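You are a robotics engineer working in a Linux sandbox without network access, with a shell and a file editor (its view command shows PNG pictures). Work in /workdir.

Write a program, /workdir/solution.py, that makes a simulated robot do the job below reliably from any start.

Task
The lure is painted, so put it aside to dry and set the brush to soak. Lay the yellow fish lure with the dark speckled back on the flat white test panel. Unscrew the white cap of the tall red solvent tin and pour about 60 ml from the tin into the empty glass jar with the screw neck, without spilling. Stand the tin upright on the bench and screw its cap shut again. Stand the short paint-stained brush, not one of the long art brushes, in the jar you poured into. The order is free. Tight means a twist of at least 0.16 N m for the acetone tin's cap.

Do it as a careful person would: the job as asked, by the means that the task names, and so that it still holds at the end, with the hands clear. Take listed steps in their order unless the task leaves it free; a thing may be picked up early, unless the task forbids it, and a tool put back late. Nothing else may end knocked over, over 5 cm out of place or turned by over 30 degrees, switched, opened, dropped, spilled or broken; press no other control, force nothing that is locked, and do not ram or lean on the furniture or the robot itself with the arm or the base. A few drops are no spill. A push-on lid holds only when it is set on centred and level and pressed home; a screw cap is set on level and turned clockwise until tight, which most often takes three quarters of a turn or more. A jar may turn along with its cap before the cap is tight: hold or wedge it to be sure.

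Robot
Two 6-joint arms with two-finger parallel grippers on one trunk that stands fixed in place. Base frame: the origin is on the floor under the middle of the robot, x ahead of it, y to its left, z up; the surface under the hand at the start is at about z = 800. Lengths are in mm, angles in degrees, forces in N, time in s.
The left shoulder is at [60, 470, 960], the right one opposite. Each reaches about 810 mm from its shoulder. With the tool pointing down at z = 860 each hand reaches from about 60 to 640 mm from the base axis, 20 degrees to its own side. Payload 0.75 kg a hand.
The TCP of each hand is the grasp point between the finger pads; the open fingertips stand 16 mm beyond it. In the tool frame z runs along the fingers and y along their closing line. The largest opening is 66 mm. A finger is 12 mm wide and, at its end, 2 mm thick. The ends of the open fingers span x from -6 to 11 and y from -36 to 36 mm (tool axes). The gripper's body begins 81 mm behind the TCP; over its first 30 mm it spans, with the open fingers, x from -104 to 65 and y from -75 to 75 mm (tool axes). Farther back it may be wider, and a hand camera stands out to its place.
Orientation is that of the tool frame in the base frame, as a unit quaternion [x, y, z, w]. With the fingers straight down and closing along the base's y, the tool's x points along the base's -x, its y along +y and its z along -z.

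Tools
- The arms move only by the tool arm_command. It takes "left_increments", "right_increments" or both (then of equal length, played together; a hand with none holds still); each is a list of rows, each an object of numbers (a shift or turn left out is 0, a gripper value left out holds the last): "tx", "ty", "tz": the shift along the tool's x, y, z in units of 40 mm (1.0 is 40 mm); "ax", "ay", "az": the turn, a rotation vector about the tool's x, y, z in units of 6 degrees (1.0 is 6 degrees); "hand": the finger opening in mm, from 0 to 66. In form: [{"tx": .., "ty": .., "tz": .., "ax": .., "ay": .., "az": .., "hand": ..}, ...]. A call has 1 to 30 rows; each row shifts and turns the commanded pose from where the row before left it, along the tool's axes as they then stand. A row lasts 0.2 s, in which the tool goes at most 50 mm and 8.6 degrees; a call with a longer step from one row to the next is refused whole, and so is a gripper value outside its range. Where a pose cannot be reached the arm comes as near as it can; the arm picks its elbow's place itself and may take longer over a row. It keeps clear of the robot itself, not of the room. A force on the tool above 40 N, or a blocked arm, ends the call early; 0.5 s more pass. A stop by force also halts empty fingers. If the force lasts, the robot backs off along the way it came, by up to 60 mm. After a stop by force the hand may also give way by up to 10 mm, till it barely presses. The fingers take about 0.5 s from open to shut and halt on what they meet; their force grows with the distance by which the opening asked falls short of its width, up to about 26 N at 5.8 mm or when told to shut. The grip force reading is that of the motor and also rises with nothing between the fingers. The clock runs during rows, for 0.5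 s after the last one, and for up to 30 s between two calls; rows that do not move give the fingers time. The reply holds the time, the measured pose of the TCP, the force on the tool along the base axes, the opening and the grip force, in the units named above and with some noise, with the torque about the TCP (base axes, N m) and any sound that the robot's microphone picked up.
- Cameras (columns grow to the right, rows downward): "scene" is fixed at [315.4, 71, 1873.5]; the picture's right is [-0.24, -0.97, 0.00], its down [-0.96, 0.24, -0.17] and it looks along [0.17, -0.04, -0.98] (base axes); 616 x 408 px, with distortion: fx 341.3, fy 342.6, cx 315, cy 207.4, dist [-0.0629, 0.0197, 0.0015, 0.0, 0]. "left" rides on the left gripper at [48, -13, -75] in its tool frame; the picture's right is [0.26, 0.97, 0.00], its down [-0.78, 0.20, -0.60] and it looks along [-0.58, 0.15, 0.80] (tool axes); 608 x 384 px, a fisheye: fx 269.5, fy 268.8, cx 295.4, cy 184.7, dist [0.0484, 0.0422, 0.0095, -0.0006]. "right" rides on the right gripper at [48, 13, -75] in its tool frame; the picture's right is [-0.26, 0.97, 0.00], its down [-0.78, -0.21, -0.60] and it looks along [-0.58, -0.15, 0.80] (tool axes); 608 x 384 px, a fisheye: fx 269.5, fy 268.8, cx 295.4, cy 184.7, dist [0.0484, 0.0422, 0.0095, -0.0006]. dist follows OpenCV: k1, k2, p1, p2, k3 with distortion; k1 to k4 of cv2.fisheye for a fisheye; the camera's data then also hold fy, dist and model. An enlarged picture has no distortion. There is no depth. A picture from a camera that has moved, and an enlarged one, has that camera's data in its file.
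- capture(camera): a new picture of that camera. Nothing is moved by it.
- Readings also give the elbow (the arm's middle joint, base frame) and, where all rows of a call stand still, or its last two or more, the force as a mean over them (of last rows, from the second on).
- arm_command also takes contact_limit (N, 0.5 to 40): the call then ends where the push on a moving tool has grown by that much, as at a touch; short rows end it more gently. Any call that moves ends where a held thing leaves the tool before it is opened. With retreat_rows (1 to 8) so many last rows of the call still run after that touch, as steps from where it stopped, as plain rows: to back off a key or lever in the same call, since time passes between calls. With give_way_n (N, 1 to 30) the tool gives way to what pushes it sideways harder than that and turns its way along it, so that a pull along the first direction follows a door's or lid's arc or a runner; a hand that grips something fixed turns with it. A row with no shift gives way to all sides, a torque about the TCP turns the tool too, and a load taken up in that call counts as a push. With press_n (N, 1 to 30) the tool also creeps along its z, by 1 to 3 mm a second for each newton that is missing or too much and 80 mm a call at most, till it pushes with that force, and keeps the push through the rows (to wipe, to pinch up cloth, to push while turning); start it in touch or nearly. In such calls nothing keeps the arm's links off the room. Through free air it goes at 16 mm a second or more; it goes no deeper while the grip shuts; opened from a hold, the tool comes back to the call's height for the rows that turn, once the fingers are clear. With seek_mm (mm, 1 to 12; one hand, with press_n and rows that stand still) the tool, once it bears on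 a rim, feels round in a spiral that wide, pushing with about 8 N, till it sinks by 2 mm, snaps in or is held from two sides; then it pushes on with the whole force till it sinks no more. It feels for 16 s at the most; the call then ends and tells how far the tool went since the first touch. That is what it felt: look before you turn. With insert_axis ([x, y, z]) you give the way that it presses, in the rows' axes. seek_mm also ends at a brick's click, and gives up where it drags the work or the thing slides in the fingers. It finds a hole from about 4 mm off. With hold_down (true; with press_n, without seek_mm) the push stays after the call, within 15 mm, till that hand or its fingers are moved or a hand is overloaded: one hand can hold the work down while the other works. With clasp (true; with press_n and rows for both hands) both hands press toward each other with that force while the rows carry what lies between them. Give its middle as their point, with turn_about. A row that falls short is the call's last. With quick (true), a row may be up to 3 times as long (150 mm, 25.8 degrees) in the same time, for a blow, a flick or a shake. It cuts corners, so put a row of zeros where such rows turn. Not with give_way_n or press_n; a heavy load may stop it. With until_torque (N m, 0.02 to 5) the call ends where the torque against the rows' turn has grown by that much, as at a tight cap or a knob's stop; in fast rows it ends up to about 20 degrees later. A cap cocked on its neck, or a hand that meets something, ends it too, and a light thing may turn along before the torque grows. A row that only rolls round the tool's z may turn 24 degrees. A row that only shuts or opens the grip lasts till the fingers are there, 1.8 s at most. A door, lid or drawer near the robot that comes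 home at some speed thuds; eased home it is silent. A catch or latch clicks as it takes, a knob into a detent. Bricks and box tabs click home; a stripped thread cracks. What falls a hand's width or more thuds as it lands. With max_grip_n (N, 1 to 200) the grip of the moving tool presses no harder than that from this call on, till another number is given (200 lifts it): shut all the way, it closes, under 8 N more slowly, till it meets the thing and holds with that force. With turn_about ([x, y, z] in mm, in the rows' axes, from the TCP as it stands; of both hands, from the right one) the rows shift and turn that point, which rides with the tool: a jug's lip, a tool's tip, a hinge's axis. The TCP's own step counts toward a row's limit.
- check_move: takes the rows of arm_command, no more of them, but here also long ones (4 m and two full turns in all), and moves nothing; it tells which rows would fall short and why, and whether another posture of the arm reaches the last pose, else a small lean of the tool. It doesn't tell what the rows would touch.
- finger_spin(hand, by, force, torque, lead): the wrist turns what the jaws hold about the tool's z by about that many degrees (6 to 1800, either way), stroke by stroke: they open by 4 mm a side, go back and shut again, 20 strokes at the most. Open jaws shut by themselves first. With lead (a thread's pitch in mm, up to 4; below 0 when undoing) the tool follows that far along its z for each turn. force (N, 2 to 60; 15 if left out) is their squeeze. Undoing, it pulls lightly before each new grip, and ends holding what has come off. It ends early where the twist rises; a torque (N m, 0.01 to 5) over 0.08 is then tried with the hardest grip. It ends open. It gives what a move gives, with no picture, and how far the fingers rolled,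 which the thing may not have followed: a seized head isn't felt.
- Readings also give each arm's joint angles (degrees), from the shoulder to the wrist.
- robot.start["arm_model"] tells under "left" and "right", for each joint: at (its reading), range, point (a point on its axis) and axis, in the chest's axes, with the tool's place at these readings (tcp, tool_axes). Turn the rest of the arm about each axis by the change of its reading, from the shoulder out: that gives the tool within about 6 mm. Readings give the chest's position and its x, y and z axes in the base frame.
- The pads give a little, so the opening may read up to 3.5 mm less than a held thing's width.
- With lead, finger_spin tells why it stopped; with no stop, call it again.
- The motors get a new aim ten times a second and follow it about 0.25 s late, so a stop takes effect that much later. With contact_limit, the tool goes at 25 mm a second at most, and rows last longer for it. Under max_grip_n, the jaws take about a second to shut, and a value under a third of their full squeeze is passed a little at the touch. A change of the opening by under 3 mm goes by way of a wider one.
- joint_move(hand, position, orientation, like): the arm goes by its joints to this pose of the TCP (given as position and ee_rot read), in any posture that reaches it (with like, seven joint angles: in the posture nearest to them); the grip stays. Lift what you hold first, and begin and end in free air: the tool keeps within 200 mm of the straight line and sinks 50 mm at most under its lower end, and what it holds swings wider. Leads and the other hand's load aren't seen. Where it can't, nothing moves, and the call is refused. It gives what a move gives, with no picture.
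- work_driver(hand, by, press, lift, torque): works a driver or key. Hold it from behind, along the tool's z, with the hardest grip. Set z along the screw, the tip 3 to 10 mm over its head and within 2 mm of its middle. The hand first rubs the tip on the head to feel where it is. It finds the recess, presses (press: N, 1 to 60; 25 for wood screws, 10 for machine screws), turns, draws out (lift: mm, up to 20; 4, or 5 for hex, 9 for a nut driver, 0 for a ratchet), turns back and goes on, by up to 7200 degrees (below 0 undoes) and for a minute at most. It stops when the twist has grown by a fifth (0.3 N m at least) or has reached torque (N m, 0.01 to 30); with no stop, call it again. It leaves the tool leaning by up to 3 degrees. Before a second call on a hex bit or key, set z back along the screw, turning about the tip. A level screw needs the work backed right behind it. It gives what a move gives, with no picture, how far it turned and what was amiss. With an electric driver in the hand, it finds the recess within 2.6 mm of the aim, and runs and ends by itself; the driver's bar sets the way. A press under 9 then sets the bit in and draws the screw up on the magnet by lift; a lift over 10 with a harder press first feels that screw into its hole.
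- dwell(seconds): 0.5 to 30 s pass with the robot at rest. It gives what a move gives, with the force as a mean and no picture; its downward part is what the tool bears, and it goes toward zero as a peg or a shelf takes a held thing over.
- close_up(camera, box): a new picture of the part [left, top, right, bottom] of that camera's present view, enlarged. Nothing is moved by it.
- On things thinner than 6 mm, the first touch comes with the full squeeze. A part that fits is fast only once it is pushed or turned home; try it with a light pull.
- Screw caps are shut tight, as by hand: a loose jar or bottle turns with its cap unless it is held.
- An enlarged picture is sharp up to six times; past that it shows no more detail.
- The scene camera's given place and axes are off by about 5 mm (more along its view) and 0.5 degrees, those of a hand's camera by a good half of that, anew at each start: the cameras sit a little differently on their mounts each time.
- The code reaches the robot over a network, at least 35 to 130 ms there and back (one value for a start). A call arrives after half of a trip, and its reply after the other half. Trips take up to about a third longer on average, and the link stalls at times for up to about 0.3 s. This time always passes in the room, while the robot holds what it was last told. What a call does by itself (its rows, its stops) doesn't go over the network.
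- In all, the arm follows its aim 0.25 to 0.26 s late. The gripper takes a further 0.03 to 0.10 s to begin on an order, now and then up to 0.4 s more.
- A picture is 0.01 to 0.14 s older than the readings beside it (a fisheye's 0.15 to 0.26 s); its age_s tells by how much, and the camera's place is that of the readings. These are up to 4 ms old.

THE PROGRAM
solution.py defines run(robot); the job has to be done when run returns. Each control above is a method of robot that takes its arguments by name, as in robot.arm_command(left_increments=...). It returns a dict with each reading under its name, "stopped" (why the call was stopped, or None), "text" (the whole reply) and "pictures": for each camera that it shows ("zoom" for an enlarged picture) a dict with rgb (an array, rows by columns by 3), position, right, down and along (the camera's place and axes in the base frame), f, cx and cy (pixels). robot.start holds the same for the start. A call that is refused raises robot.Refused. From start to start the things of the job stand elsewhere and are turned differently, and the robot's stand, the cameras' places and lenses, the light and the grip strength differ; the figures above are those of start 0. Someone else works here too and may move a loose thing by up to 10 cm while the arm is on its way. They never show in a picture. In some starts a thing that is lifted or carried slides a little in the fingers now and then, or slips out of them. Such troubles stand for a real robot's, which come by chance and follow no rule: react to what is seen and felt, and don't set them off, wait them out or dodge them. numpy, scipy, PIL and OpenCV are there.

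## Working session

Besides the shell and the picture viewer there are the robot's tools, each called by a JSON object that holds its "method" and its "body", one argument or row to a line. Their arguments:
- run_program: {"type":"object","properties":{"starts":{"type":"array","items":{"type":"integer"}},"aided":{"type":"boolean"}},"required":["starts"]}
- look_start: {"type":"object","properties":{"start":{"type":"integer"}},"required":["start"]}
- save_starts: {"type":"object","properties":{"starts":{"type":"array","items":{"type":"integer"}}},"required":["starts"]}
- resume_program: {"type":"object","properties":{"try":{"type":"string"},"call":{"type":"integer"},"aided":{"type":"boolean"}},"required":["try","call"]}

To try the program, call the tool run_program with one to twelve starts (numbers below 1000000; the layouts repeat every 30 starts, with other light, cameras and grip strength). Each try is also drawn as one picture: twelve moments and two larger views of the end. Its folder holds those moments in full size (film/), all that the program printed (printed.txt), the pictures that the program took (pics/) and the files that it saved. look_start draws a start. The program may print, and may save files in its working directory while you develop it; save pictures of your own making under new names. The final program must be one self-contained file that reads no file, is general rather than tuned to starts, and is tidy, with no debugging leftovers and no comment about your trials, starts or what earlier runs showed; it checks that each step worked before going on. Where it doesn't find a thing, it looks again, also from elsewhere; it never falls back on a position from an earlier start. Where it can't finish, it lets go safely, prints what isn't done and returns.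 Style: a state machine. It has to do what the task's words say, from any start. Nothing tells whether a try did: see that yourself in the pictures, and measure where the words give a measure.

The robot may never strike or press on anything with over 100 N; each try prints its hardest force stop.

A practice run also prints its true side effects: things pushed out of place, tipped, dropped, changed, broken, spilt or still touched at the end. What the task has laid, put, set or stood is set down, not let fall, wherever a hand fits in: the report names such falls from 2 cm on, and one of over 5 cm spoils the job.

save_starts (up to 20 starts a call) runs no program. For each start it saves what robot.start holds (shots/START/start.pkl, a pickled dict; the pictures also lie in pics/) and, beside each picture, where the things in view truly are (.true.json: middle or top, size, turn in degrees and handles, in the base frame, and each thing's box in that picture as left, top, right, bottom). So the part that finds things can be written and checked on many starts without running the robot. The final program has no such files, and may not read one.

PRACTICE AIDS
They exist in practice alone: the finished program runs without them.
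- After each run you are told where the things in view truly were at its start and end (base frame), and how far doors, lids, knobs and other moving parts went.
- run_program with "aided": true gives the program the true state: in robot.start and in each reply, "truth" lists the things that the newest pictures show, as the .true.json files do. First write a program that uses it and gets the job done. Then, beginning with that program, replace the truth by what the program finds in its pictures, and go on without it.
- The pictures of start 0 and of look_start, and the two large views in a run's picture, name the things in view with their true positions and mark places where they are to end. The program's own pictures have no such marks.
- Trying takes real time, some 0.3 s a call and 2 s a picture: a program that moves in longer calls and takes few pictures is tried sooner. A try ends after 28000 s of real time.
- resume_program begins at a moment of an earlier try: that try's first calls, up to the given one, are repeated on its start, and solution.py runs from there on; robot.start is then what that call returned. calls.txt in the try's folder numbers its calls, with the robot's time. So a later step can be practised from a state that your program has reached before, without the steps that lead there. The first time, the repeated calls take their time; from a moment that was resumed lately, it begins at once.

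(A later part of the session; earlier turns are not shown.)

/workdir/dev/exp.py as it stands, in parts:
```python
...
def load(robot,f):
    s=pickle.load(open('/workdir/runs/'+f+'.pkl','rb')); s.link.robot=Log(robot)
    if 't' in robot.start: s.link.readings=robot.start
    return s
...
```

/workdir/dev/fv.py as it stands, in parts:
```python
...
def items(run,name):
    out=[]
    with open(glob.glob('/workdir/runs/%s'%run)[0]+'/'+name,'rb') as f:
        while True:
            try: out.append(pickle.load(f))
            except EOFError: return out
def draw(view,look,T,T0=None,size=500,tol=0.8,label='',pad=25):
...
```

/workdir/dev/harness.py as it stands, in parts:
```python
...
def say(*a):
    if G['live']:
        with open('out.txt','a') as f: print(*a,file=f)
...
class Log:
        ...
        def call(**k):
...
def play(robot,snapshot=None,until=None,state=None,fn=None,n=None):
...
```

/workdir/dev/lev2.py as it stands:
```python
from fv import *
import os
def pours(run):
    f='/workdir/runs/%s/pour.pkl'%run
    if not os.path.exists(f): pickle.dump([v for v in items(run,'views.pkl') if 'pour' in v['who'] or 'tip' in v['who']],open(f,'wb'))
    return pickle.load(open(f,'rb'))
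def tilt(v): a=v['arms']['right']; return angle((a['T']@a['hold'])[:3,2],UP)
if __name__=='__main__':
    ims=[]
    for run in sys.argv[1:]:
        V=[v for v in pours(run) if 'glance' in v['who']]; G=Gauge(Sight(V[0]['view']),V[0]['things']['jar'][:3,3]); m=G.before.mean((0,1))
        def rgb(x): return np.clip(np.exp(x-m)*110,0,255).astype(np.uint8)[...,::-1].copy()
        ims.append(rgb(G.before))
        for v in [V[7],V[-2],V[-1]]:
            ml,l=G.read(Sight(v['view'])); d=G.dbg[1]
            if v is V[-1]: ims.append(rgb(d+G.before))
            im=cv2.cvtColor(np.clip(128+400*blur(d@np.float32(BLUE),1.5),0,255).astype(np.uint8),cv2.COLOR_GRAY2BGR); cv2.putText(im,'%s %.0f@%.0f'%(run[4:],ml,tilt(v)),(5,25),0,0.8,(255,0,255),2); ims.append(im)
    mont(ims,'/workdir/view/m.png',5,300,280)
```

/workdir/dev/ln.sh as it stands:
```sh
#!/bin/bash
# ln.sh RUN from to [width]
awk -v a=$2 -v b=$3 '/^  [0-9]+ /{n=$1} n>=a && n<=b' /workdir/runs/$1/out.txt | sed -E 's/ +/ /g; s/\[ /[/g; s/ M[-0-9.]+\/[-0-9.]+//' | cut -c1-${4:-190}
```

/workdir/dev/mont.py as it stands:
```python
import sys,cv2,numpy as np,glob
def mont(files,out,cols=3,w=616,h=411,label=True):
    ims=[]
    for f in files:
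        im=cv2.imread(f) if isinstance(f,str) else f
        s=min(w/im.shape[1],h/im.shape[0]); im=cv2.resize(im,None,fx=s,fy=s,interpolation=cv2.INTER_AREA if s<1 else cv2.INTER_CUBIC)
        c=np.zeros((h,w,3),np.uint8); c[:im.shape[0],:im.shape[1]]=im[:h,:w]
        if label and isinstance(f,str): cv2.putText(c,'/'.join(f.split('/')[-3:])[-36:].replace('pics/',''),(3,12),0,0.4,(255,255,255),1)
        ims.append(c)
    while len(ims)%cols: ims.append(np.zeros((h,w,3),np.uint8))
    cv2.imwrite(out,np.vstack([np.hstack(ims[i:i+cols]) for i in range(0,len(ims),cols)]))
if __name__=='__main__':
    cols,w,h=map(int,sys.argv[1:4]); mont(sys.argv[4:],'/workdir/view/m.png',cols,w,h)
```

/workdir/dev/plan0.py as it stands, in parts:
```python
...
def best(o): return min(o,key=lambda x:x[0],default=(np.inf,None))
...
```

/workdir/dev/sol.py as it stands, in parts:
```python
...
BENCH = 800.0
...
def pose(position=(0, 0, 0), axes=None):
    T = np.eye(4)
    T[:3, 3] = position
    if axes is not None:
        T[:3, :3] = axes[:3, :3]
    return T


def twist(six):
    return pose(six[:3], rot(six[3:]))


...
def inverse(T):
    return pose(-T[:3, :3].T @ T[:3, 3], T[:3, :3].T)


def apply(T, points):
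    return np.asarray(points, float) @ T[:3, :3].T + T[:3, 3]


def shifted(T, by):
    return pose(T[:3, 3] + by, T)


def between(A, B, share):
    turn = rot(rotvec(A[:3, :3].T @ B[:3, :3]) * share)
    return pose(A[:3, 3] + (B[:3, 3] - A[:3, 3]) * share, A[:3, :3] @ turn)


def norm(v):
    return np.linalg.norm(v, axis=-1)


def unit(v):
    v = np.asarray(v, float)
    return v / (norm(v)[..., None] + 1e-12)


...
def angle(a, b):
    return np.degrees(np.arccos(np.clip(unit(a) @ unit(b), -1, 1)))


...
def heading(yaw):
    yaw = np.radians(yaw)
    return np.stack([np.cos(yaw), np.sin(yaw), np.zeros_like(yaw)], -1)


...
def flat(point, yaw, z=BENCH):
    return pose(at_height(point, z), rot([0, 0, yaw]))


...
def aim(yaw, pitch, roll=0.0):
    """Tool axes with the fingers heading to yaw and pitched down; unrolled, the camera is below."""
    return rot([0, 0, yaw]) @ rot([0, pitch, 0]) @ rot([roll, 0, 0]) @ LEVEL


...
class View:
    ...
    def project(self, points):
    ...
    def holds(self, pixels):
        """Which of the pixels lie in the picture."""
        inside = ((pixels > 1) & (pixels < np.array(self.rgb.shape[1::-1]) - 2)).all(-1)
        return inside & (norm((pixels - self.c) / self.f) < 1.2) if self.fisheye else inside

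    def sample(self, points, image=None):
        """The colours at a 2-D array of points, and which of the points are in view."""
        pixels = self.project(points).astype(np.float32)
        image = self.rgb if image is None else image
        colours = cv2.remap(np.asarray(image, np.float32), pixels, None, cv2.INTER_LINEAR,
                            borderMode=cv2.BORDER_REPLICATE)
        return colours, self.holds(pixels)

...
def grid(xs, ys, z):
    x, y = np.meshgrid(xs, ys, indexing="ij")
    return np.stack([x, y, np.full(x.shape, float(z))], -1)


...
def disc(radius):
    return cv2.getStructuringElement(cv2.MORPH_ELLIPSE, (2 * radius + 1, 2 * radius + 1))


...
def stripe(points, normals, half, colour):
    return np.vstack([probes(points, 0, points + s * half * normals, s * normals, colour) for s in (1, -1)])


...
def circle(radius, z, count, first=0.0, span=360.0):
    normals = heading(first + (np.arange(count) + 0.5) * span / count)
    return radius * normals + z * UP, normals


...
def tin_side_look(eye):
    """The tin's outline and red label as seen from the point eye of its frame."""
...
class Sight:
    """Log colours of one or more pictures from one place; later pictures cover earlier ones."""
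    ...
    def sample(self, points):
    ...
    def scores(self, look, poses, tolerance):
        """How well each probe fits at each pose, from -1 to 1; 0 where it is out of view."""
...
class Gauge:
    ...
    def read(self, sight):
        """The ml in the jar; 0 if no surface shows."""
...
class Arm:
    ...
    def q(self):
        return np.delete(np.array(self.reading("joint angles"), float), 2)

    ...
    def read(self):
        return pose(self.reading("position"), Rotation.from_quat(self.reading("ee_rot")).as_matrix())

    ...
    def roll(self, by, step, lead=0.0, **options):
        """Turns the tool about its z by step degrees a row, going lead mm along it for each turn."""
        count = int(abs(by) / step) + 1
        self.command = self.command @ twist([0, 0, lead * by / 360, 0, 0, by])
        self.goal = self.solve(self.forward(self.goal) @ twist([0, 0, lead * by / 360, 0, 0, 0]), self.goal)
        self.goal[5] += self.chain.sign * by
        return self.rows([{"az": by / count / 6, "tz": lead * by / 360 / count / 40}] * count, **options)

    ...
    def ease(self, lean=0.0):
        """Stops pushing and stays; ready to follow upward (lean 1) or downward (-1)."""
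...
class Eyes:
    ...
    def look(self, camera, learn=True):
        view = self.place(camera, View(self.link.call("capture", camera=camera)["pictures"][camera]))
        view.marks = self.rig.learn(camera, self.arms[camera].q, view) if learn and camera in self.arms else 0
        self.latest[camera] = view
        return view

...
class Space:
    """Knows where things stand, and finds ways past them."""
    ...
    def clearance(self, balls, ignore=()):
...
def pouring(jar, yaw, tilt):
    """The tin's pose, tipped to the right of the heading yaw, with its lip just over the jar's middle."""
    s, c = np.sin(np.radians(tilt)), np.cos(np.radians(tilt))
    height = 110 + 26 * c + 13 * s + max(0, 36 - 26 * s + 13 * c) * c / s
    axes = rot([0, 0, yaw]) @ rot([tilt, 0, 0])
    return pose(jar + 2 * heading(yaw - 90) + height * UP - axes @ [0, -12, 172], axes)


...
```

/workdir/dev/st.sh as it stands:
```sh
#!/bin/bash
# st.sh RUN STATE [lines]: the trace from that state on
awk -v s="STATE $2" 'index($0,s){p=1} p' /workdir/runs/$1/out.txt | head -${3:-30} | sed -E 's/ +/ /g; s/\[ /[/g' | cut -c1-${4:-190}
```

View /workdir/view/m.png

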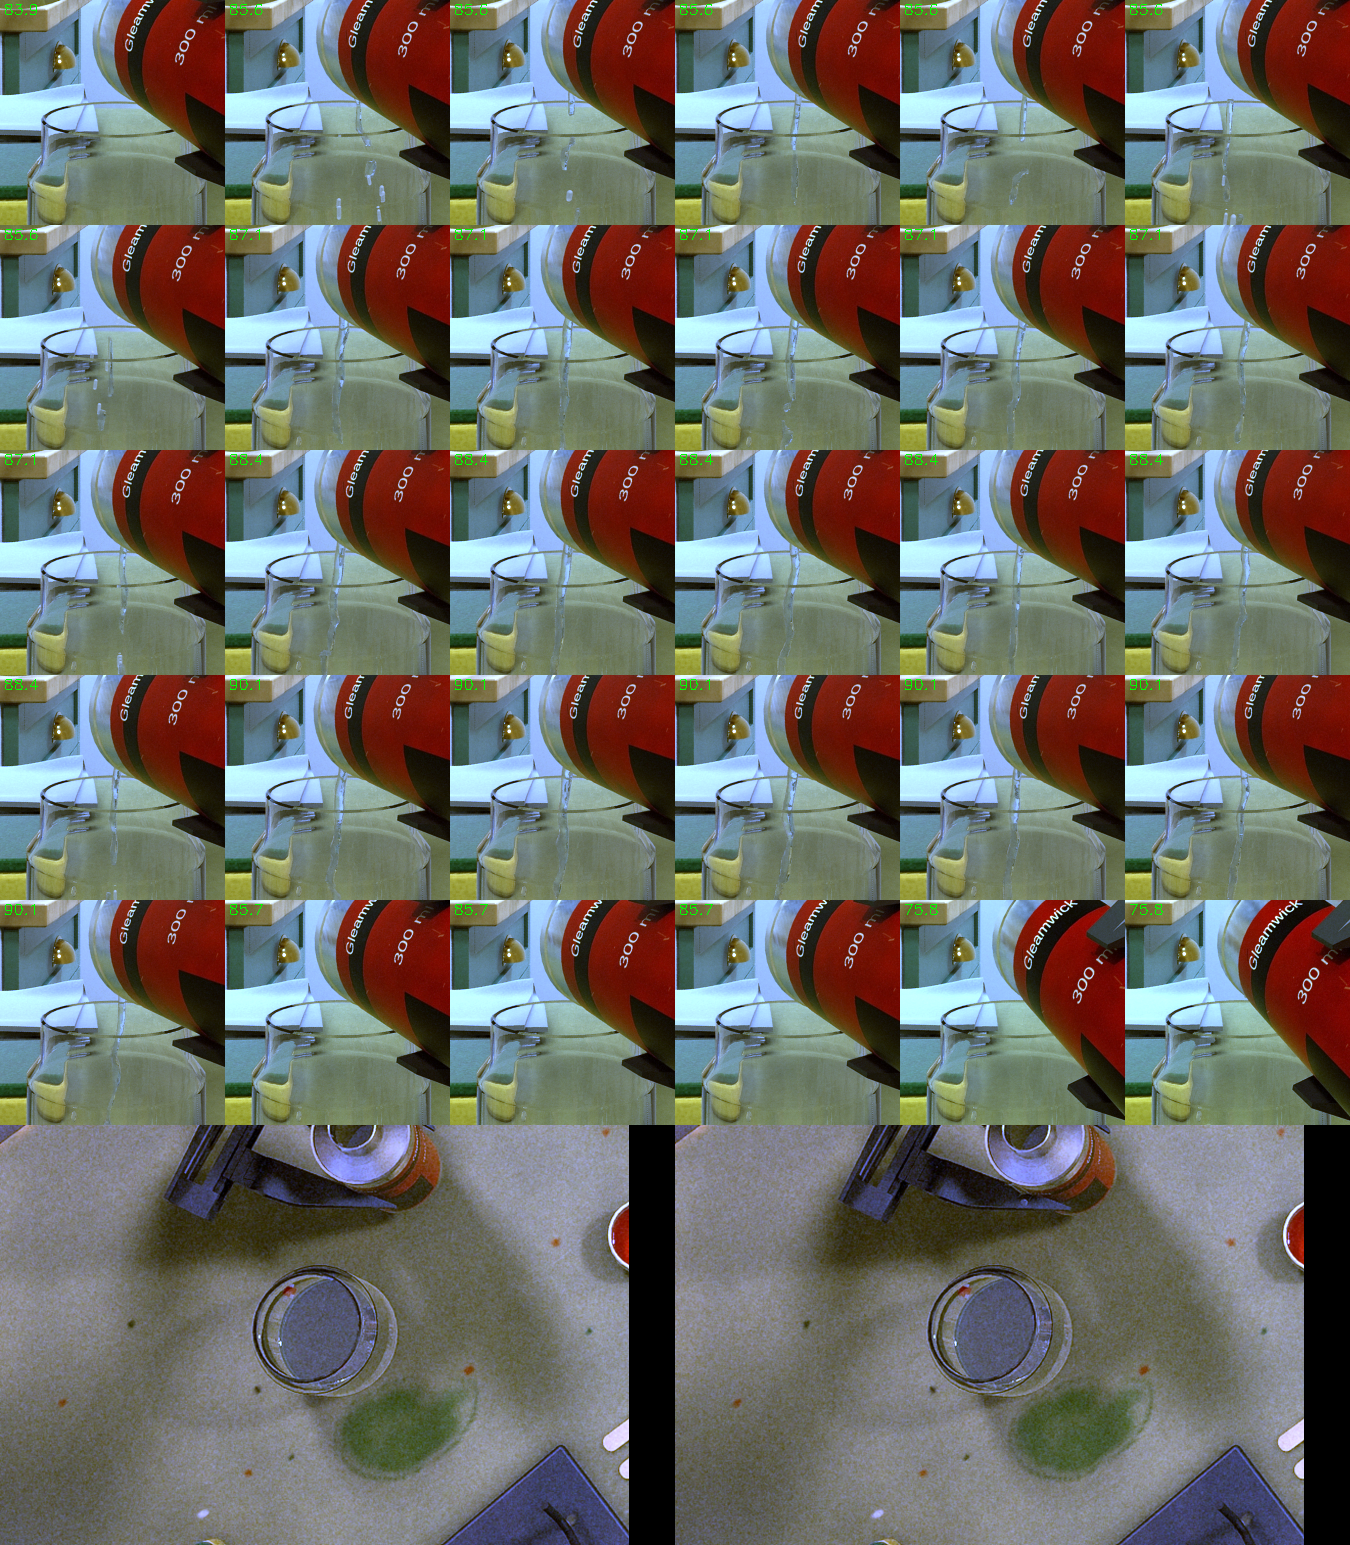

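```bash
cd /workdir/dev; cat > t11.py <<'E'
from lev2 import *
np.set_printoptions(precision=1,suppress=True,linewidth=200)
ims=[]
def newdark(a,b,j):
    pts=grid(j[0]+np.arange(-40,40,.5),j[1]+np.arange(-40,40,.5),870)
    A,B=(Sight(v['view']).sample(pts)[0]@np.float32(BRIGHT) for v in (a,b))
    return ((B-np.median(B)<cv2.erode(A,disc(3))-np.median(A)-0.2).sum()*.25)
for k,e,a,b,c in pickle.load(open('/workdir/runs/jars021.pkl','rb')):
    if not b: continue
    T=a['things']['jar']; look=LOOKS['jar'][0]; out=str(k)
    for v in (b[-2],c[-1]):
        m=Sight(v['view']).fit(look,T,[12,12,0,0,0,0],steps=13); bad=max(Sight(v['view']).fit(look,T@pose(d),[12,12,0,0,0,0],steps=13).part for d in ([30,0,0],[-30,0,0],[0,30,0],[0,-30,0]))
        out+=' | %.2f %.2f %s bad %.2f'%(*m[1:],(m.T-T)[:2,3],bad)
        if k in (0,1,2,3,6,9): ims.append(draw(v['view'],look,m.T,label=str(k),pad=200) if v['view'].holds(v['view'].project(apply(m.T,look[:,0]))).any() else v['view'].rgb[...,::-1].astype(np.uint8))
    print(out,'dark',newdark(a,b[-1],T[:3,3]),newdark(b[-1],a,T[:3,3]))
mont(ims,'/workdir/view/m.png',4,360,260)
E
python3 t11.py
```

```text
0 | 0.47 1.00 [-0.7 -0.9] bad 0.63 | 0.00 0.40 [3.1 9.8] bad 0.56 dark 176.0 5.0
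1 | 0.53 1.00 [0.8 0. ] bad 0.63 | 0.00 0.00 [-16.5 -16.5] bad 0.00 dark 118.25 0.0
2 | 0.83 1.00 [0.2 0.4] bad 0.64 | 0.00 0.00 [-16.5 -16.5] bad 0.00 dark 260.75 0.25
3 | 0.54 1.00 [ 0.6 -1.6] bad 0.72 | 0.00 0.60 [ 0.2 -2.5] bad 0.58 dark 165.5 0.0
4 | 0.75 1.00 [-0.5  0. ] bad 0.78 | 0.00 0.80 [-1.1 -2.2] bad 0.52 dark 190.75 1.25
6 | 0.71 0.99 [-0.3 -0.2] bad 0.44 | 0.00 0.47 [-6.6  6.3] bad 0.56 dark 99.25 0.0
8 | 0.34 0.99 [ 0.4 -0.3] bad 0.50 | 0.00 0.53 [ 0.6 -1.1] bad 0.48 dark 125.75 0.0
9 | 0.62 1.00 [-0.2  0.2] bad 0.54 | 0.00 0.64 [-1.3 -0.6] bad 0.50 dark 123.25 0.0
10 | 0.72 1.00 [-0.2 -1.1] bad 0.53 | 0.00 0.59 [ 0.1 -1.8] bad 0.57 dark 201.5 1.5
11 | 0.80 1.00 [0.5 0.4] bad 0.72 | 0.00 0.54 [ 0.6 -1.1] bad 0.53 dark 255.0 0.75
12 | 0.62 1.00 [0.8 0.1] bad 0.65 | 0.00 0.50 [ 0.2 -1.3] bad 0.49 dark 134.0 0.0
```

View /workdir/view/m.png

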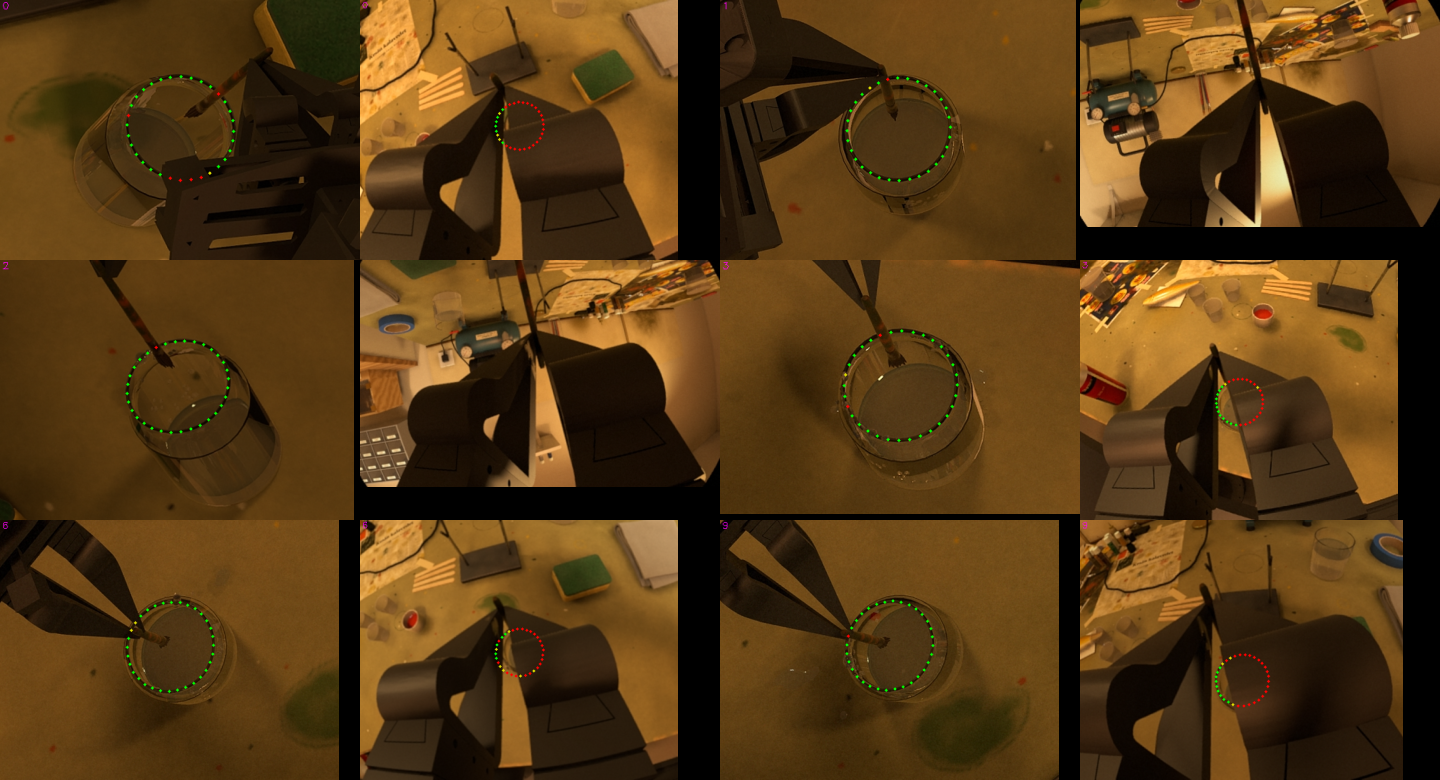

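```bash
cd /workdir/dev && cat > t12.py <<'E'
from lev2 import *
np.set_printoptions(precision=1,suppress=True,linewidth=200)
ims=[]
def hang(sight,tool,hold):
    for pivot in range(-36, 37, 3):
        T = tool @ twist([0, 0, 13, 0, pivot, 0]) @ pose([0, 0, -13]) @ hold
        across = np.cross([1, 0, 0], unit(apply(inverse(T), sight.eye)))
        line = np.array([[x, 0, 3] for x in range(-24, 57, 5)])
        look = stripe(line, unit(across), 3, -3 * WARM)
        poses=np.array([shifted(T,d) for d in grid(range(-6,7),range(-6,7),0).reshape(-1,3)])
        s=sight.scores(look,poses,1.5); s=np.minimum(*np.split(s,2,1)).mean(1)
        yield (s.max()-0.25)*norm(across)**.5,s.max(),pivot,poses[s.argmax()],look,T
for k,e,a,b,c in pickle.load(open('/workdir/runs/jars021.pkl','rb')):
    if not b: continue
    v=b[-2]; A=v['arms']['right']; B=A['T']@A['hold']; o=list(hang(Sight(v['view']),A['T'],A['hold'])); best=max(o,key=lambda x:x[0])
    j=v['things']['jar'][:3,3]
    print(k,'crook %.0f'%angle(A['hold'][:3,0],UP),np.sign(A['hold'][0,0]),'believed tilt %.0f true %d fit %.0f'%(angle(B[:3,2],UP),v['truth']['brush'][4],angle(best[3][:3,2],UP)),'pivot',best[2],max(o,key=lambda x:x[1])[2],'%.2f'%best[1],'d',(best[3]-best[5])[:2,3],'tip',apply(best[3],[58,0,3])-j,'w',A['w'])
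    ims.append(draw(v['view'],best[4],best[3],B,label=str(k),pad=120,tol=1.5))
mont(ims,'/workdir/view/m.png',4,330,260)
E
python3 t12.py
```

```text
0 crook 47 -1.0 believed tilt 90 true 90 fit 93 pivot 3 3 0.58 d [-4.  4.] tip [  0.7   3.9 123.8] w 3.0
1 crook 56 1.0 believed tilt 90 true 90 fit 90 pivot 0 0 0.78 d [ 3. -4.] tip [  0.7  -1.  125. ] w 2.9
2 crook 56 1.0 believed tilt 90 true 90 fit 90 pivot 0 0 0.92 d [ 0. -5.] tip [ -1.8  -3.8 124.8] w 2.7
3 crook 56 -1.0 believed tilt 90 true 90 fit 60 pivot -30 -27 0.95 d [-3.  5.] tip [-53.2 -17.9 133.7] w 2.7
4 crook 90 -1.0 believed tilt 74 true 74 fit 74 pivot 0 0 0.61 d [-2.  1.] tip [-19.5  -1.7 123.9] w 2.6
6 crook 48 -1.0 believed tilt 90 true 90 fit 69 pivot -21 -18 0.91 d [3. 3.] tip [-33.2   2.4 128. ] w 2.7
8 crook 56 -1.0 believed tilt 90 true 90 fit 102 pivot 12 12 0.71 d [6. 0.] tip [ 27.7   4.8 127.2] w 2.7
9 crook 64 -1.0 believed tilt 90 true 90 fit 90 pivot 0 -12 0.70 d [ 0. -3.] tip [  0.   -1.8 124. ] w 2.7
10 crook 80 -1.0 believed tilt 80 true 79 fit 104 pivot 24 24 0.55 d [ 5. -3.] tip [ 32.5   1.3 126.4] w 2.7
11 crook 48 -1.0 believed tilt 90 true 90 fit 90 pivot 0 0 0.75 d [-2.  3.] tip [ -1.9   3.  124.1] w 2.9
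12 crook 56 -1.0 believed tilt 91 true 90 fit 106 pivot 15 15 0.49 d [3. 0.] tip [ 30.    8.5 132.5] w 2.6
```

View /workdir/view/m.png

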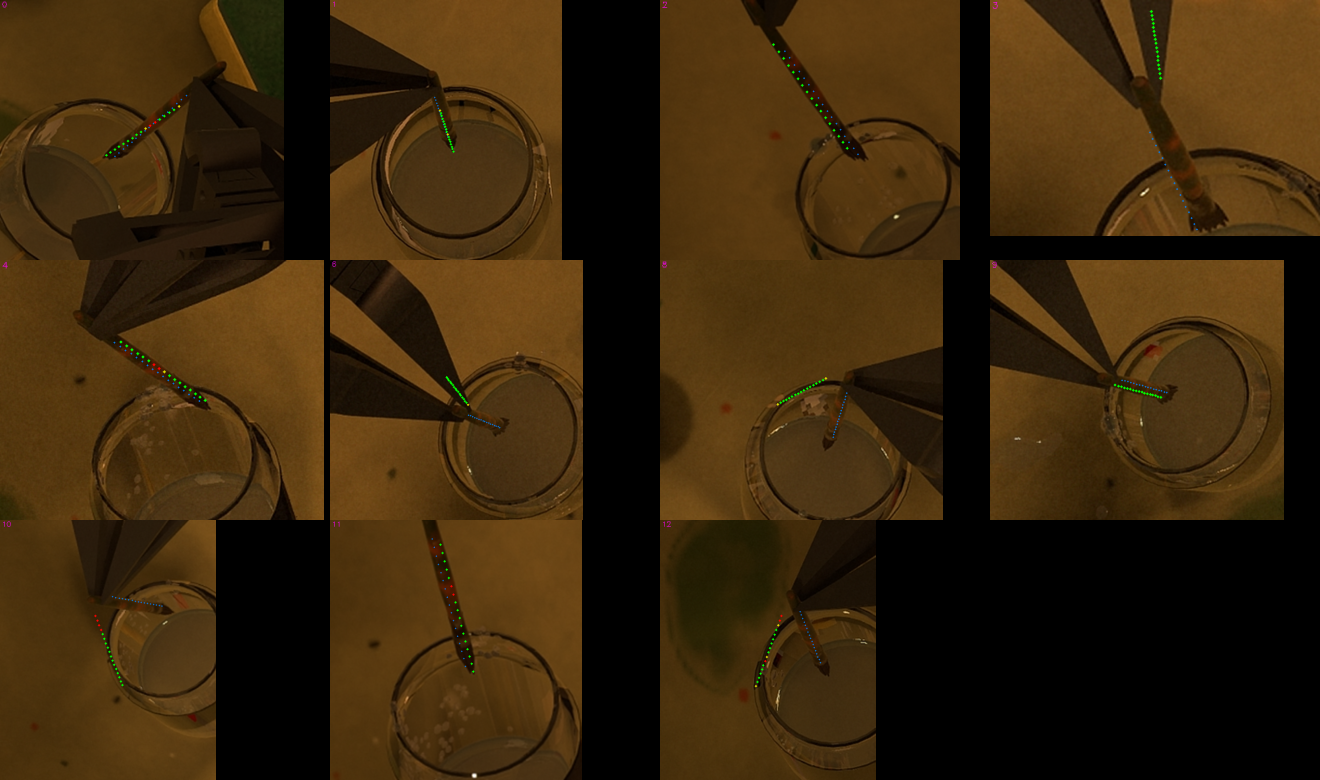

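```bash
cd /workdir; python3 - <<'E'
import re,glob,numpy as np
for k in [0,1,2,3,4,6,7,8,9,10,11,12]:
    s=open('runs/021_start%d/out.txt'%k).read()
    g=lambda n:[np.array(m.split(','),int) for m in re.findall(r' %s\[([-\d,]+)\]'%n,s)]
    c,t=g('cap'),g('tin'); z=re.findall(r'cap_top [\d.]+ [\d.]+ \[\s*\S+\s+\S+\s+([\d.]+)',s)
    print(k,(c[0][3]-t[0][3]),(c[-1][3]-t[-1][3]+180)%360-180,c[-1][2],'tin moved',(t[-1]-t[0])[:4],z)
E
dev/st.sh 021_start4 tighten 16 200; dev/st.sh 021_start4 uncap 12 150
```

```text
0 0 -148 965 tin moved [-64 189   0  22] ['978.1', '976.', '979.3', '976.4', '975.4']
1 0 -161 965 tin moved [-17 139   0  29] ['977.', '975.4', '980.1', '976.9', '975.6']
2 0 -156 965 tin moved [-169   59    0   46] ['978.5', '975.3', '979.7', '979.2', '976.2']
3 0 -137 965 tin moved [  15  162    0 -329] ['980.4', '976.8', '980.2', '978.1', '975.8']
4 0 -148 965 tin moved [-76 147   0  21] ['978.6', '975.9', '978.2', '976.3', '975.5']
6 0 -169 965 tin moved [-85 -96   0   5] ['979.1', '976.3', '980.5', '977.6', '976.8']
7 0 -149 965 tin moved [104 104   0  -2] ['979.2', '975.4', '979.5', '977.5', '976.2']
8 0 -147 965 tin moved [-18  74   0   4] ['978.2', '973.8', '978.4', '976.3', '975.7']
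9 0 -147 965 tin moved [ -7 105   0  -2] ['977.5', '975.', '979.', '971.2', '976.3']
10 0 -97 965 tin moved [ -69  171    0 -347] ['976.9', '974.5', '979.', '971.7', '975.7', '974.9']
11 0 -161 965 tin moved [-160    9    0    7] ['980.9', '977.3', '981.', '977.6', '976.9']
12 0 -139 965 tin moved [ 57 173   0   2] ['975.7', '974.5', '978.1', '975.5', '975.1']
STATE tighten call 152 t 280.9 cpu 36
 153 288 tighten/roll l p[331.9 98.7 977.3] e1.5 q[54 21 78 0 81 -11] w29.4 F10/9 M0.06/-0.06 tin[335,98,886,-113,0]e[-4,-5,2] cap[334,98,969,11,1]e[3,-1,0] 
 154 293 tighten/roll l p[332. 99. 975.3] e1.2 q[54 21 78 0 80 -165] w29.4 F8/4 M0.05/-0.07 cap[335,98,967,-143,0]e[2,-1,0] 
 155 294 release/ease l p[332. 98.9 975.3] e0.5 q[54 21 78 0 80 -166] w29.4 F3/-2 M-0.04/0.03 
 156 295 grip_cap/release/grip l p[331.8 98.7 975.4] e0.5 q[54 21 78 0 80 -166] w50.2 F3/-2 M-0.01/0.07 cap[335,98,967,-144,0]e[2,-1,0] 
 157 296 grip_cap/move l p[330.3 99. 981.3] e2.6 q[54 21 77 -1 82 -165] w50.2 F9/-9 M-0.02/0.08 tin[335,98,886,-114,0]e[-5,-5,2] 
 158 300 tighten/grip_cap/roll l p[330.9 97.5 985.2] e2.5 q[54 21 76 0 82 166] w50.2 F6/-4 M0.00/0.05 
 159 301 tighten/grip_cap l p[330.8 97.4 985.5] e2.8 q[54 20 76 0 82 166] w50.2 F5/-4 M-0.06/0.03 
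 160 look tighten/grip_cap/cap_top left marks 40
 fit tighten/grip_cap/cap_top 0.66 0.95 [333.3 99.2 976.3] d [1.5 0.5 -1. 0. 0. 0. ]
 161 302 settle/nudge l p[332. 97.5 976.6] e2.5 q[54 21 77 0 81 166] w50.2 F5/5 M-0.04/-0.01 
 162 304 settle/nudge l p[333.3 99.3 973.7] e1.6 q[54 21 77 0 81 166] w50.2 F5/0 M-0.01/0.05 tin[336,98,886,-114,0]e[-4,-5,2] 
 163 305 grip_cap/clasp/grip l p[332.8 99.3 973.7] e1.7 q[54 22 77 0 81 166] w29.4 F17/0 M0.03/-0.02 cap[336,98,967,-144,0] 
 164 306 grip_cap/ease l p[332.8 99.3 973.6] e0.6 q[54 22 77 0 81 166] w29.4 F9/8 M0.00/-0.07 
 165 311 tighten/roll l p[333.1 98.7 972.2] e2.3 q[54 22 77 0 81 48] w29.4 F7/-4 M-0.05/-0.04 tin[335,98,886,-114,0]e[-5,-5,3] cap[335,98,965,97,0]e[2,0,0] row 21 (left hand): the torque grew by the a
 166 312 grip_cap/release/ease/jump l p[333.1 98.7 972.3] e0.3 q[54 22 77 0 81 48] w29.4 F7/1 M-0.01/0.02 cap[335,98,966,97,0]e[2,0,1] 
STATE uncap call 78 t 143.6 cpu 31
 79 145 uncap/grip_cap/grip l p[227.2 559.8 1110.1] e2.9 q[-28 -31 109 0 101 -47] w49.8 F9/6 M-0.02/0.07 tin[334,98,886,-114,1]e[-4,-4,2] cap[335,97,9
 80 151 grip_cap/go l p[335.8 101.8 1019.9] e2.0 q[53 20 70 0 89 -166] w49.8 F19/-6 M0.05/0.02 tin[334,99,886,-114,0]e[-5,-4,2] cap[335,98,966,-114,0]
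 81 look uncap/grip_cap/cap_top left marks 36
 fit uncap/grip_cap/cap_top 0.95 1.00 [334.2 98.8 978.6] d [-3.4 -2.3 3.7 0. 0. 0. ]
 82 153 grip_cap/move l p[332.4 99.2 986.5] e2.1 q[54 21 76 0 83 -166] w49.8 F6/6 M-0.01/0.03 
 83 look uncap/grip_cap/cap_top left marks 33
 fit uncap/grip_cap/cap_top 0.83 1.00 [333.3 99.4 975.9] d [-0.9 0.6 -2.7 0. 0. 0. ]
 84 155 settle/nudge l p[332.8 98.1 974.8] e1.7 q[54 21 77 0 81 -166] w49.8 F7/6 M0.02/0.05 cap[335,99,966,-114,0] 
 85 156 grip_cap/clasp/grip l p[333.1 98.9 973.7] e1.5 q[54 21 77 0 81 -166] w29.4 F14/11 M-0.02/0.06 tin[334,99,886,-115,0]e[-5,-5,2] cap[335,98,966,
 86 157 grip_cap/ease l p[333. 98.9 973.8] e0.8 q[54 21 77 0 81 -166] w29.4 F8/-3 M0.04/0.05 
 87 163 uncap/roll l p[331.9 99.3 976.6] e1.4 q[54 21 77 0 81 82] w29.4 F11/-1 M-0.06/-0.01 tin[335,99,886,-114,0]e[-4,-5,2] cap[335,99,968,134,0]e[3,
```

```bash
cd /workdir && dev/ln.sh 021_start4 166 180 210 | tail -9; cat > dev/x2.py <<'E'
from harness import *
def undo(job):
    arm=job.left; arm.ease()
    for i in range(14):
        arm.roll(-0.4 if i<10 else -3,8,rest=0) if False else arm.roll(-0.4 if i<10 else -3,8)
        r=job.link.call('dwell',seconds=0.6); say('DW',i,arm.q[5],r['left_moment'][2],r['right_moment'][2])
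E
cat > solution.py <<E
import sys; sys.path.insert(0,'/workdir/dev')
from x2 import *
def run(robot): play(robot,'021_start4/s152_tighten',fn=undo,n=176)
E
```

```text
 172 318 settle/nudge l p[332.9 98.5 979.1] e4.7 q[54 21 77 0 82 48] w50.2 F20/2 
 173 319 settle/nudge l p[331.7 100.1 972.3] e2.2 q[54 21 78 0 80 48] w50.2 F21/3 
 174 320 settle/nudge l p[331.4 100.7 973.4] e2.3 q[54 21 78 0 81 48] w50.2 F7/-7 
 175 321 grip_cap/clasp/grip l p[331. 99.9 974. ] e1.8 q[54 21 78 0 81 48] w29.4 F3/-2 tin[335,98,887,-114,1]e[-5,-6,3] cap[336,99,966,97,1] 
 176 322 grip_cap/ease l p[330.9 100.1 974. ] e0.3 q[54 21 78 0 81 48] w29.4 F3/3 cap[335,99,966,97,1]e[3,-1,0] 
 177 323 tighten/roll l p[330.1 99.5 974. ] e1.1 q[54 21 78 0 81 46] w29.4 F4/0 tin[334,97,886,-117,1]e[-5,-7,2] cap[334,98,966,95,1]e[2,-1,0] row 4 (left hand): the torque grew by the amount asked
 178 324 tighten/release/ease/jump l p[330.1 99.5 974. ] e0.3 q[54 21 78 0 81 46] w29.4 F5/-0 
 179 325 tighten/release/grip l p[330.1 99.6 974. ] e0.2 q[54 21 78 0 81 46] w50.2 F5/0 
 180 327 tighten/move l p[328.9 101. 1021.7] e2.9 q[54 20 70 0 90 45] w50.2 F8/-8 cap[335,98,966,95,1] 
```

```bash
cd /workdir && sed -i 's/n=176/n=178/' solution.py
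```

```text
(no output)
```

{"method": "resume_program", "body": {
  "try": "021_start4",
  "call": 178,
  "aided": true
}}

```text
start 4: the program ran to its end; ended at 353 s after 29 calls; force stops 0; side effects: acetone is still touched; acetone/cap is still touched; picture: runs/024_start4/film.png
truly, at the start (base frame, mm): yellow zander lure middle [267.0, 132.0, 810.0], turned -78.0 degrees; white test panel middle [475.0, 116.0, 802.0], turned 80.0 degrees; acetone tin middle [410.0, -51.0, 886.0], turned -138.0 degrees; waste paint jar middle [452.0, -228.0, 850.0], turned 131.0 degrees; painting bench top top [695.0, 250.0, 800.0], turned -90.0 degrees; stained paint brush middle [314.0, -206.0, 803.0], turned 156.0 degrees; acetone tin's cap middle [410.0, -51.0, 965.0], turned -138.0 degrees; plastic mixing cup middle [535.0, 15.0, 821.0], turned -90.0 degrees; china pot of red paint middle [540.0, -90.0, 815.0], turned -90.0 degrees; plastic mixing cup middle [580.0, 70.0, 821.0], turned -90.0 degrees; plastic mixing cup middle [600.0, -10.0, 821.0], turned -90.0 degrees
truly, at the end (base frame, mm): yellow zander lure middle [476.0, 110.0, 814.0], turned -87.0 degrees; white test panel middle [475.0, 116.0, 802.0], turned 80.0 degrees; acetone tin middle [334.0, 98.0, 886.0], turned -117.0 degrees; waste paint jar middle [452.0, -228.0, 850.0], turned 131.0 degrees; painting bench top top [695.0, 250.0, 800.0], turned -90.0 degrees; stained paint brush middle [314.0, -206.0, 803.0], turned 156.0 degrees; plastic mixing cup middle [535.0, 15.0, 821.0], turned -90.0 degrees; plastic mixing cup middle [580.0, 70.0, 821.0], turned -90.0 degrees; china pot of red paint middle [540.0, -90.0, 815.0], turned -90.0 degrees; plastic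 mixing cup middle [600.0, -10.0, 821.0], turned -90.0 degrees; clean stirring stick middle [625.0, -130.0, 801.0], turned -94.0 degrees; clean stirring stick middle [641.0, -132.0, 801.0], turned -91.0 degrees; clean stirring stick middle [657.0, -134.0, 801.0], turned -88.0 degrees; clean stirring stick middle [673.0, -136.0, 801.0], turned -85.0 degrees; rinsing tub's lid middle [623.0, 451.0, 887.0], turned -90.0 degrees
```

```bash
cd /workdir && python3 - <<'E'
import sys; sys.path.insert(0,'dev')
from fv import *
for n,k,r,i in items('024_start4','log.pkl'):
    if n=='dwell':
        T={t['name']:t['yaw'] for t in r.get('truth',[])}
        print(i,r['left_joint angles'][6],r['left_moment'][2],r['right_moment'][2],T.get('acetone tin'),T.get("acetone tin's cap"))
E
```

```text
181 45.5 -0.05 0.09 -117.0 95.0
183 45.5 -0.13 0.11 -117.0 95.0
185 45.6 -0.25 0.17 -117.0 95.0
187 45.9 -0.33 0.23 -117.0 95.0
189 46.0 -0.36 0.3 -117.0 95.0
191 46.7 -0.38 0.2 -117.0 96.0
193 46.7 -0.33 0.23 -117.0 96.0
195 47.4 -0.34 0.32 -117.0 96.0
197 48.0 -0.33 0.29 -117.0 97.0
199 48.0 -0.34 0.26 -117.0 97.0
201 51.0 -0.35 0.28 -117.0 100.0
203 54.0 -0.34 0.25 -117.0 103.0
205 57.2 -0.28 0.24 -117.0 106.0
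207 60.5 -0.2 0.15 -117.0 109.0
```

```bash
cd /workdir/dev; cat > t6.py <<'E'
from lev2 import *
import time
np.set_printoptions(precision=1,suppress=True,linewidth=200)
for k in [0,1,2,3,4,6,7,8,9,10,11,12]:
    v=[v for v in pours('021_start%d'%k) if v['camera']=='scene' and 'tip' in v['who']][0]
    a=v['arms']['right']; tin=a['T']@a['hold']; view=v['view']; S=Sight(view); out=str(k); lip=None
    for d in ([0,0,0,0,0,0],[0,0,22,0,0,0],[-15,0,10,0,10,0],[12,0,-12,0,-10,0]):
        T=tin@twist(d); t0=time.time()
        m=S.fit(tin_side_look(apply(inverse(T),view.eye)),T,[18,0,30,0,14,0],(2.5,1.5,.8),steps=15,pivot=(0,0,85))
        p=apply(m.T,[0,-12,172]); lip=p if lip is None else lip; out+=' %.2f %s'%(m.whole,(p-lip).round())
    J=v['things']['jar']; look=LOOKS['jar'][0]
    m=S.fit(look,J,[12,12,0,0,0,0],steps=13); bad=max(S.fit(look,J@pose(d),[12,12,0,0,0,0],steps=13).part for d in ([30,0,0],[-30,0,0],[0,30,0],[0,-30,0]))
    m2=S.fit(look,J,[2,2,0,0,0,0]); bad2=max(S.fit(look,J@pose(d),[2,2,0,0,0,0]).part for d in heading(np.arange(0,360,30.))*12)
    print(out,'%.2fs'%(time.time()-t0),'| jar %.2f %s bad %.2f | %.2f %.2f'%(m.part,(m.T-J)[:2,3],bad,m2.part,bad2))
E
python3 t6.py
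```

```text
0 0.72 [0. 0. 0.] 0.73 [ 0. -0.  0.] 0.72 [-1. -0.  0.] 0.69 [-0. -1.  0.] 0.32s | jar 0.99 [ 0.  -0.4] bad 0.74 | 0.99 0.76
1 0.60 [0. 0. 0.] 0.58 [1. 0. 0.] 0.64 [-0.  0. -0.] 0.57 [ 1. -1.  0.] 0.31s | jar 1.00 [0.  0.4] bad 0.64 | 1.00 0.77
2 0.61 [0. 0. 0.] 0.65 [-0.  0. -0.] 0.67 [-0.  0. -0.] 0.66 [-0.  0. -0.] 0.19s | jar 0.98 [-0.2  0.4] bad 0.64 | 0.98 0.55
3 0.59 [0. 0. 0.] 0.57 [-1.  0. -0.] 0.62 [ 0.  1. -0.] 0.52 [-0.  1. -0.] 0.19s | jar 1.00 [ 0.5 -2. ] bad 0.74 | 1.00 0.79
4 0.67 [0. 0. 0.] 0.68 [1. 0. 0.] 0.67 [0. 0. 0.] 0.70 [ 1.  1. -0.] 0.30s | jar 0.99 [-0.2  0.2] bad 0.59 | 1.00 0.59
6 0.76 [0. 0. 0.] 0.77 [ 0. -0.  0.] 0.74 [-0. -0. -0.] 0.79 [-0. -0.  0.] 0.31s | jar 0.97 [-0.5 -0.4] bad 0.64 | 0.98 0.75
7 0.69 [0. 0. 0.] 0.67 [ 0. -0.  0.] 0.68 [0. 0. 0.] 0.64 [-0. -0.  0.] 0.31s | jar 0.96 [ 0.  -0.1] bad 0.61 | 0.96 0.55
8 0.67 [0. 0. 0.] 0.68 [-0.  0. -0.] 0.69 [ 0. -0.  0.] 0.67 [ 0. -0.  0.] 0.32s | jar 0.99 [0.2 0.4] bad 0.67 | 0.99 0.65
9 0.74 [0. 0. 0.] 0.76 [ 0. -0.  0.] 0.77 [-0. -1.  0.] 0.80 [-1. -0.  0.] 0.32s | jar 0.98 [-0.2 -0. ] bad 0.59 | 0.98 0.74
10 0.70 [0. 0. 0.] 0.67 [-0. -0.  0.] 0.66 [-0.  0. -0.] 0.68 [-0.  0. -0.] 0.30s | jar 0.99 [-0.4  0. ] bad 0.54 | 0.99 0.78
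11 0.69 [0. 0. 0.] 0.71 [-0.  0. -0.] 0.70 [0. 0. 0.] 0.74 [ 0. -0.  0.] 0.32s | jar 0.99 [0.3 0. ] bad 0.76 | 0.99 0.58
12 0.78 [0. 0. 0.] 0.75 [-1. -0. -0.] 0.77 [ 0.  0. -0.] 0.77 [-0.  0. -0.] 0.29s | jar 0.99 [ 0.5 -0.9] bad 0.72 | 0.99 0.62
```

```bash
cd /workdir/dev && cat > t13.py <<'E'
from sol import *
np.set_printoptions(precision=0,suppress=True,linewidth=200)
F=[]
for z in np.arange(16,-81,-4):
    u=(16-z)/96
    for x in np.linspace(-6+u*-17,11+u*15,7):
        for y in np.linspace(24,np.interp(-z,[-16,20,70],[27,38,53]),4): F+=[[x,y,z],[x,-y,z]]
for x in np.linspace(-25,35,5):
    for y in np.linspace(-75,75,16): F.append([x,y,-81])
F=np.array(F); TIN=np.vstack([circle(r,z,36)[0] for r,z in [(26,z) for z in range(0,148,3)]+[(12,160),(12,172)]])
S=Space({}); jar=np.array([0,0,800.]); S.things['jar']=pose(jar)
cl=lambda P: S.clearance(np.c_[P,np.zeros(len(P))])
hold=inverse(pose([0,0,85],aim(0,8))@pose([0,0,6]))
tool=lambda t: pouring(jar,0,t)@inverse(hold)
print([(t,round(cl(apply(tool(t),F))),round(cl(apply(tool(t)@hold,TIN)))) for t in range(45,101,5)])
for d,z in ((100,30),(105,30),(105,45),(110,40)):
    A=flat(jar+d*heading(90),0,BENCH+z)@inverse(hold)
    print(d,z,[(round(cl(apply(T,F))),round(cl(apply(T@hold,TIN)))) for T in (between(A,tool(60),s) for s in np.linspace(0,1,9))])
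E
python3 t13.py
```

```text
[(45, 2, 8), (50, 8, 9), (55, 10, 9), (60, 14, 9), (65, 18, 10), (70, 22, 10), (75, 26, 10), (80, 30, 9), (85, 33, 9), (90, 37, 9), (95, 40, 8), (100, 43, 8)]
100 30 [(33, 38), (31, 39), (29, 39), (25, 36), (21, 32), (18, 27), (17, 21), (15, 15), (14, 9)]
105 30 [(38, 43), (35, 44), (32, 43), (28, 39), (23, 34), (20, 28), (18, 22), (16, 16), (14, 9)]
105 45 [(41, 43), (38, 45), (35, 46), (32, 43), (27, 38), (21, 32), (18, 25), (17, 17), (14, 9)]
110 40 [(44, 48), (41, 49), (38, 49), (33, 44), (27, 39), (22, 32), (20, 25), (17, 17), (14, 9)]
```

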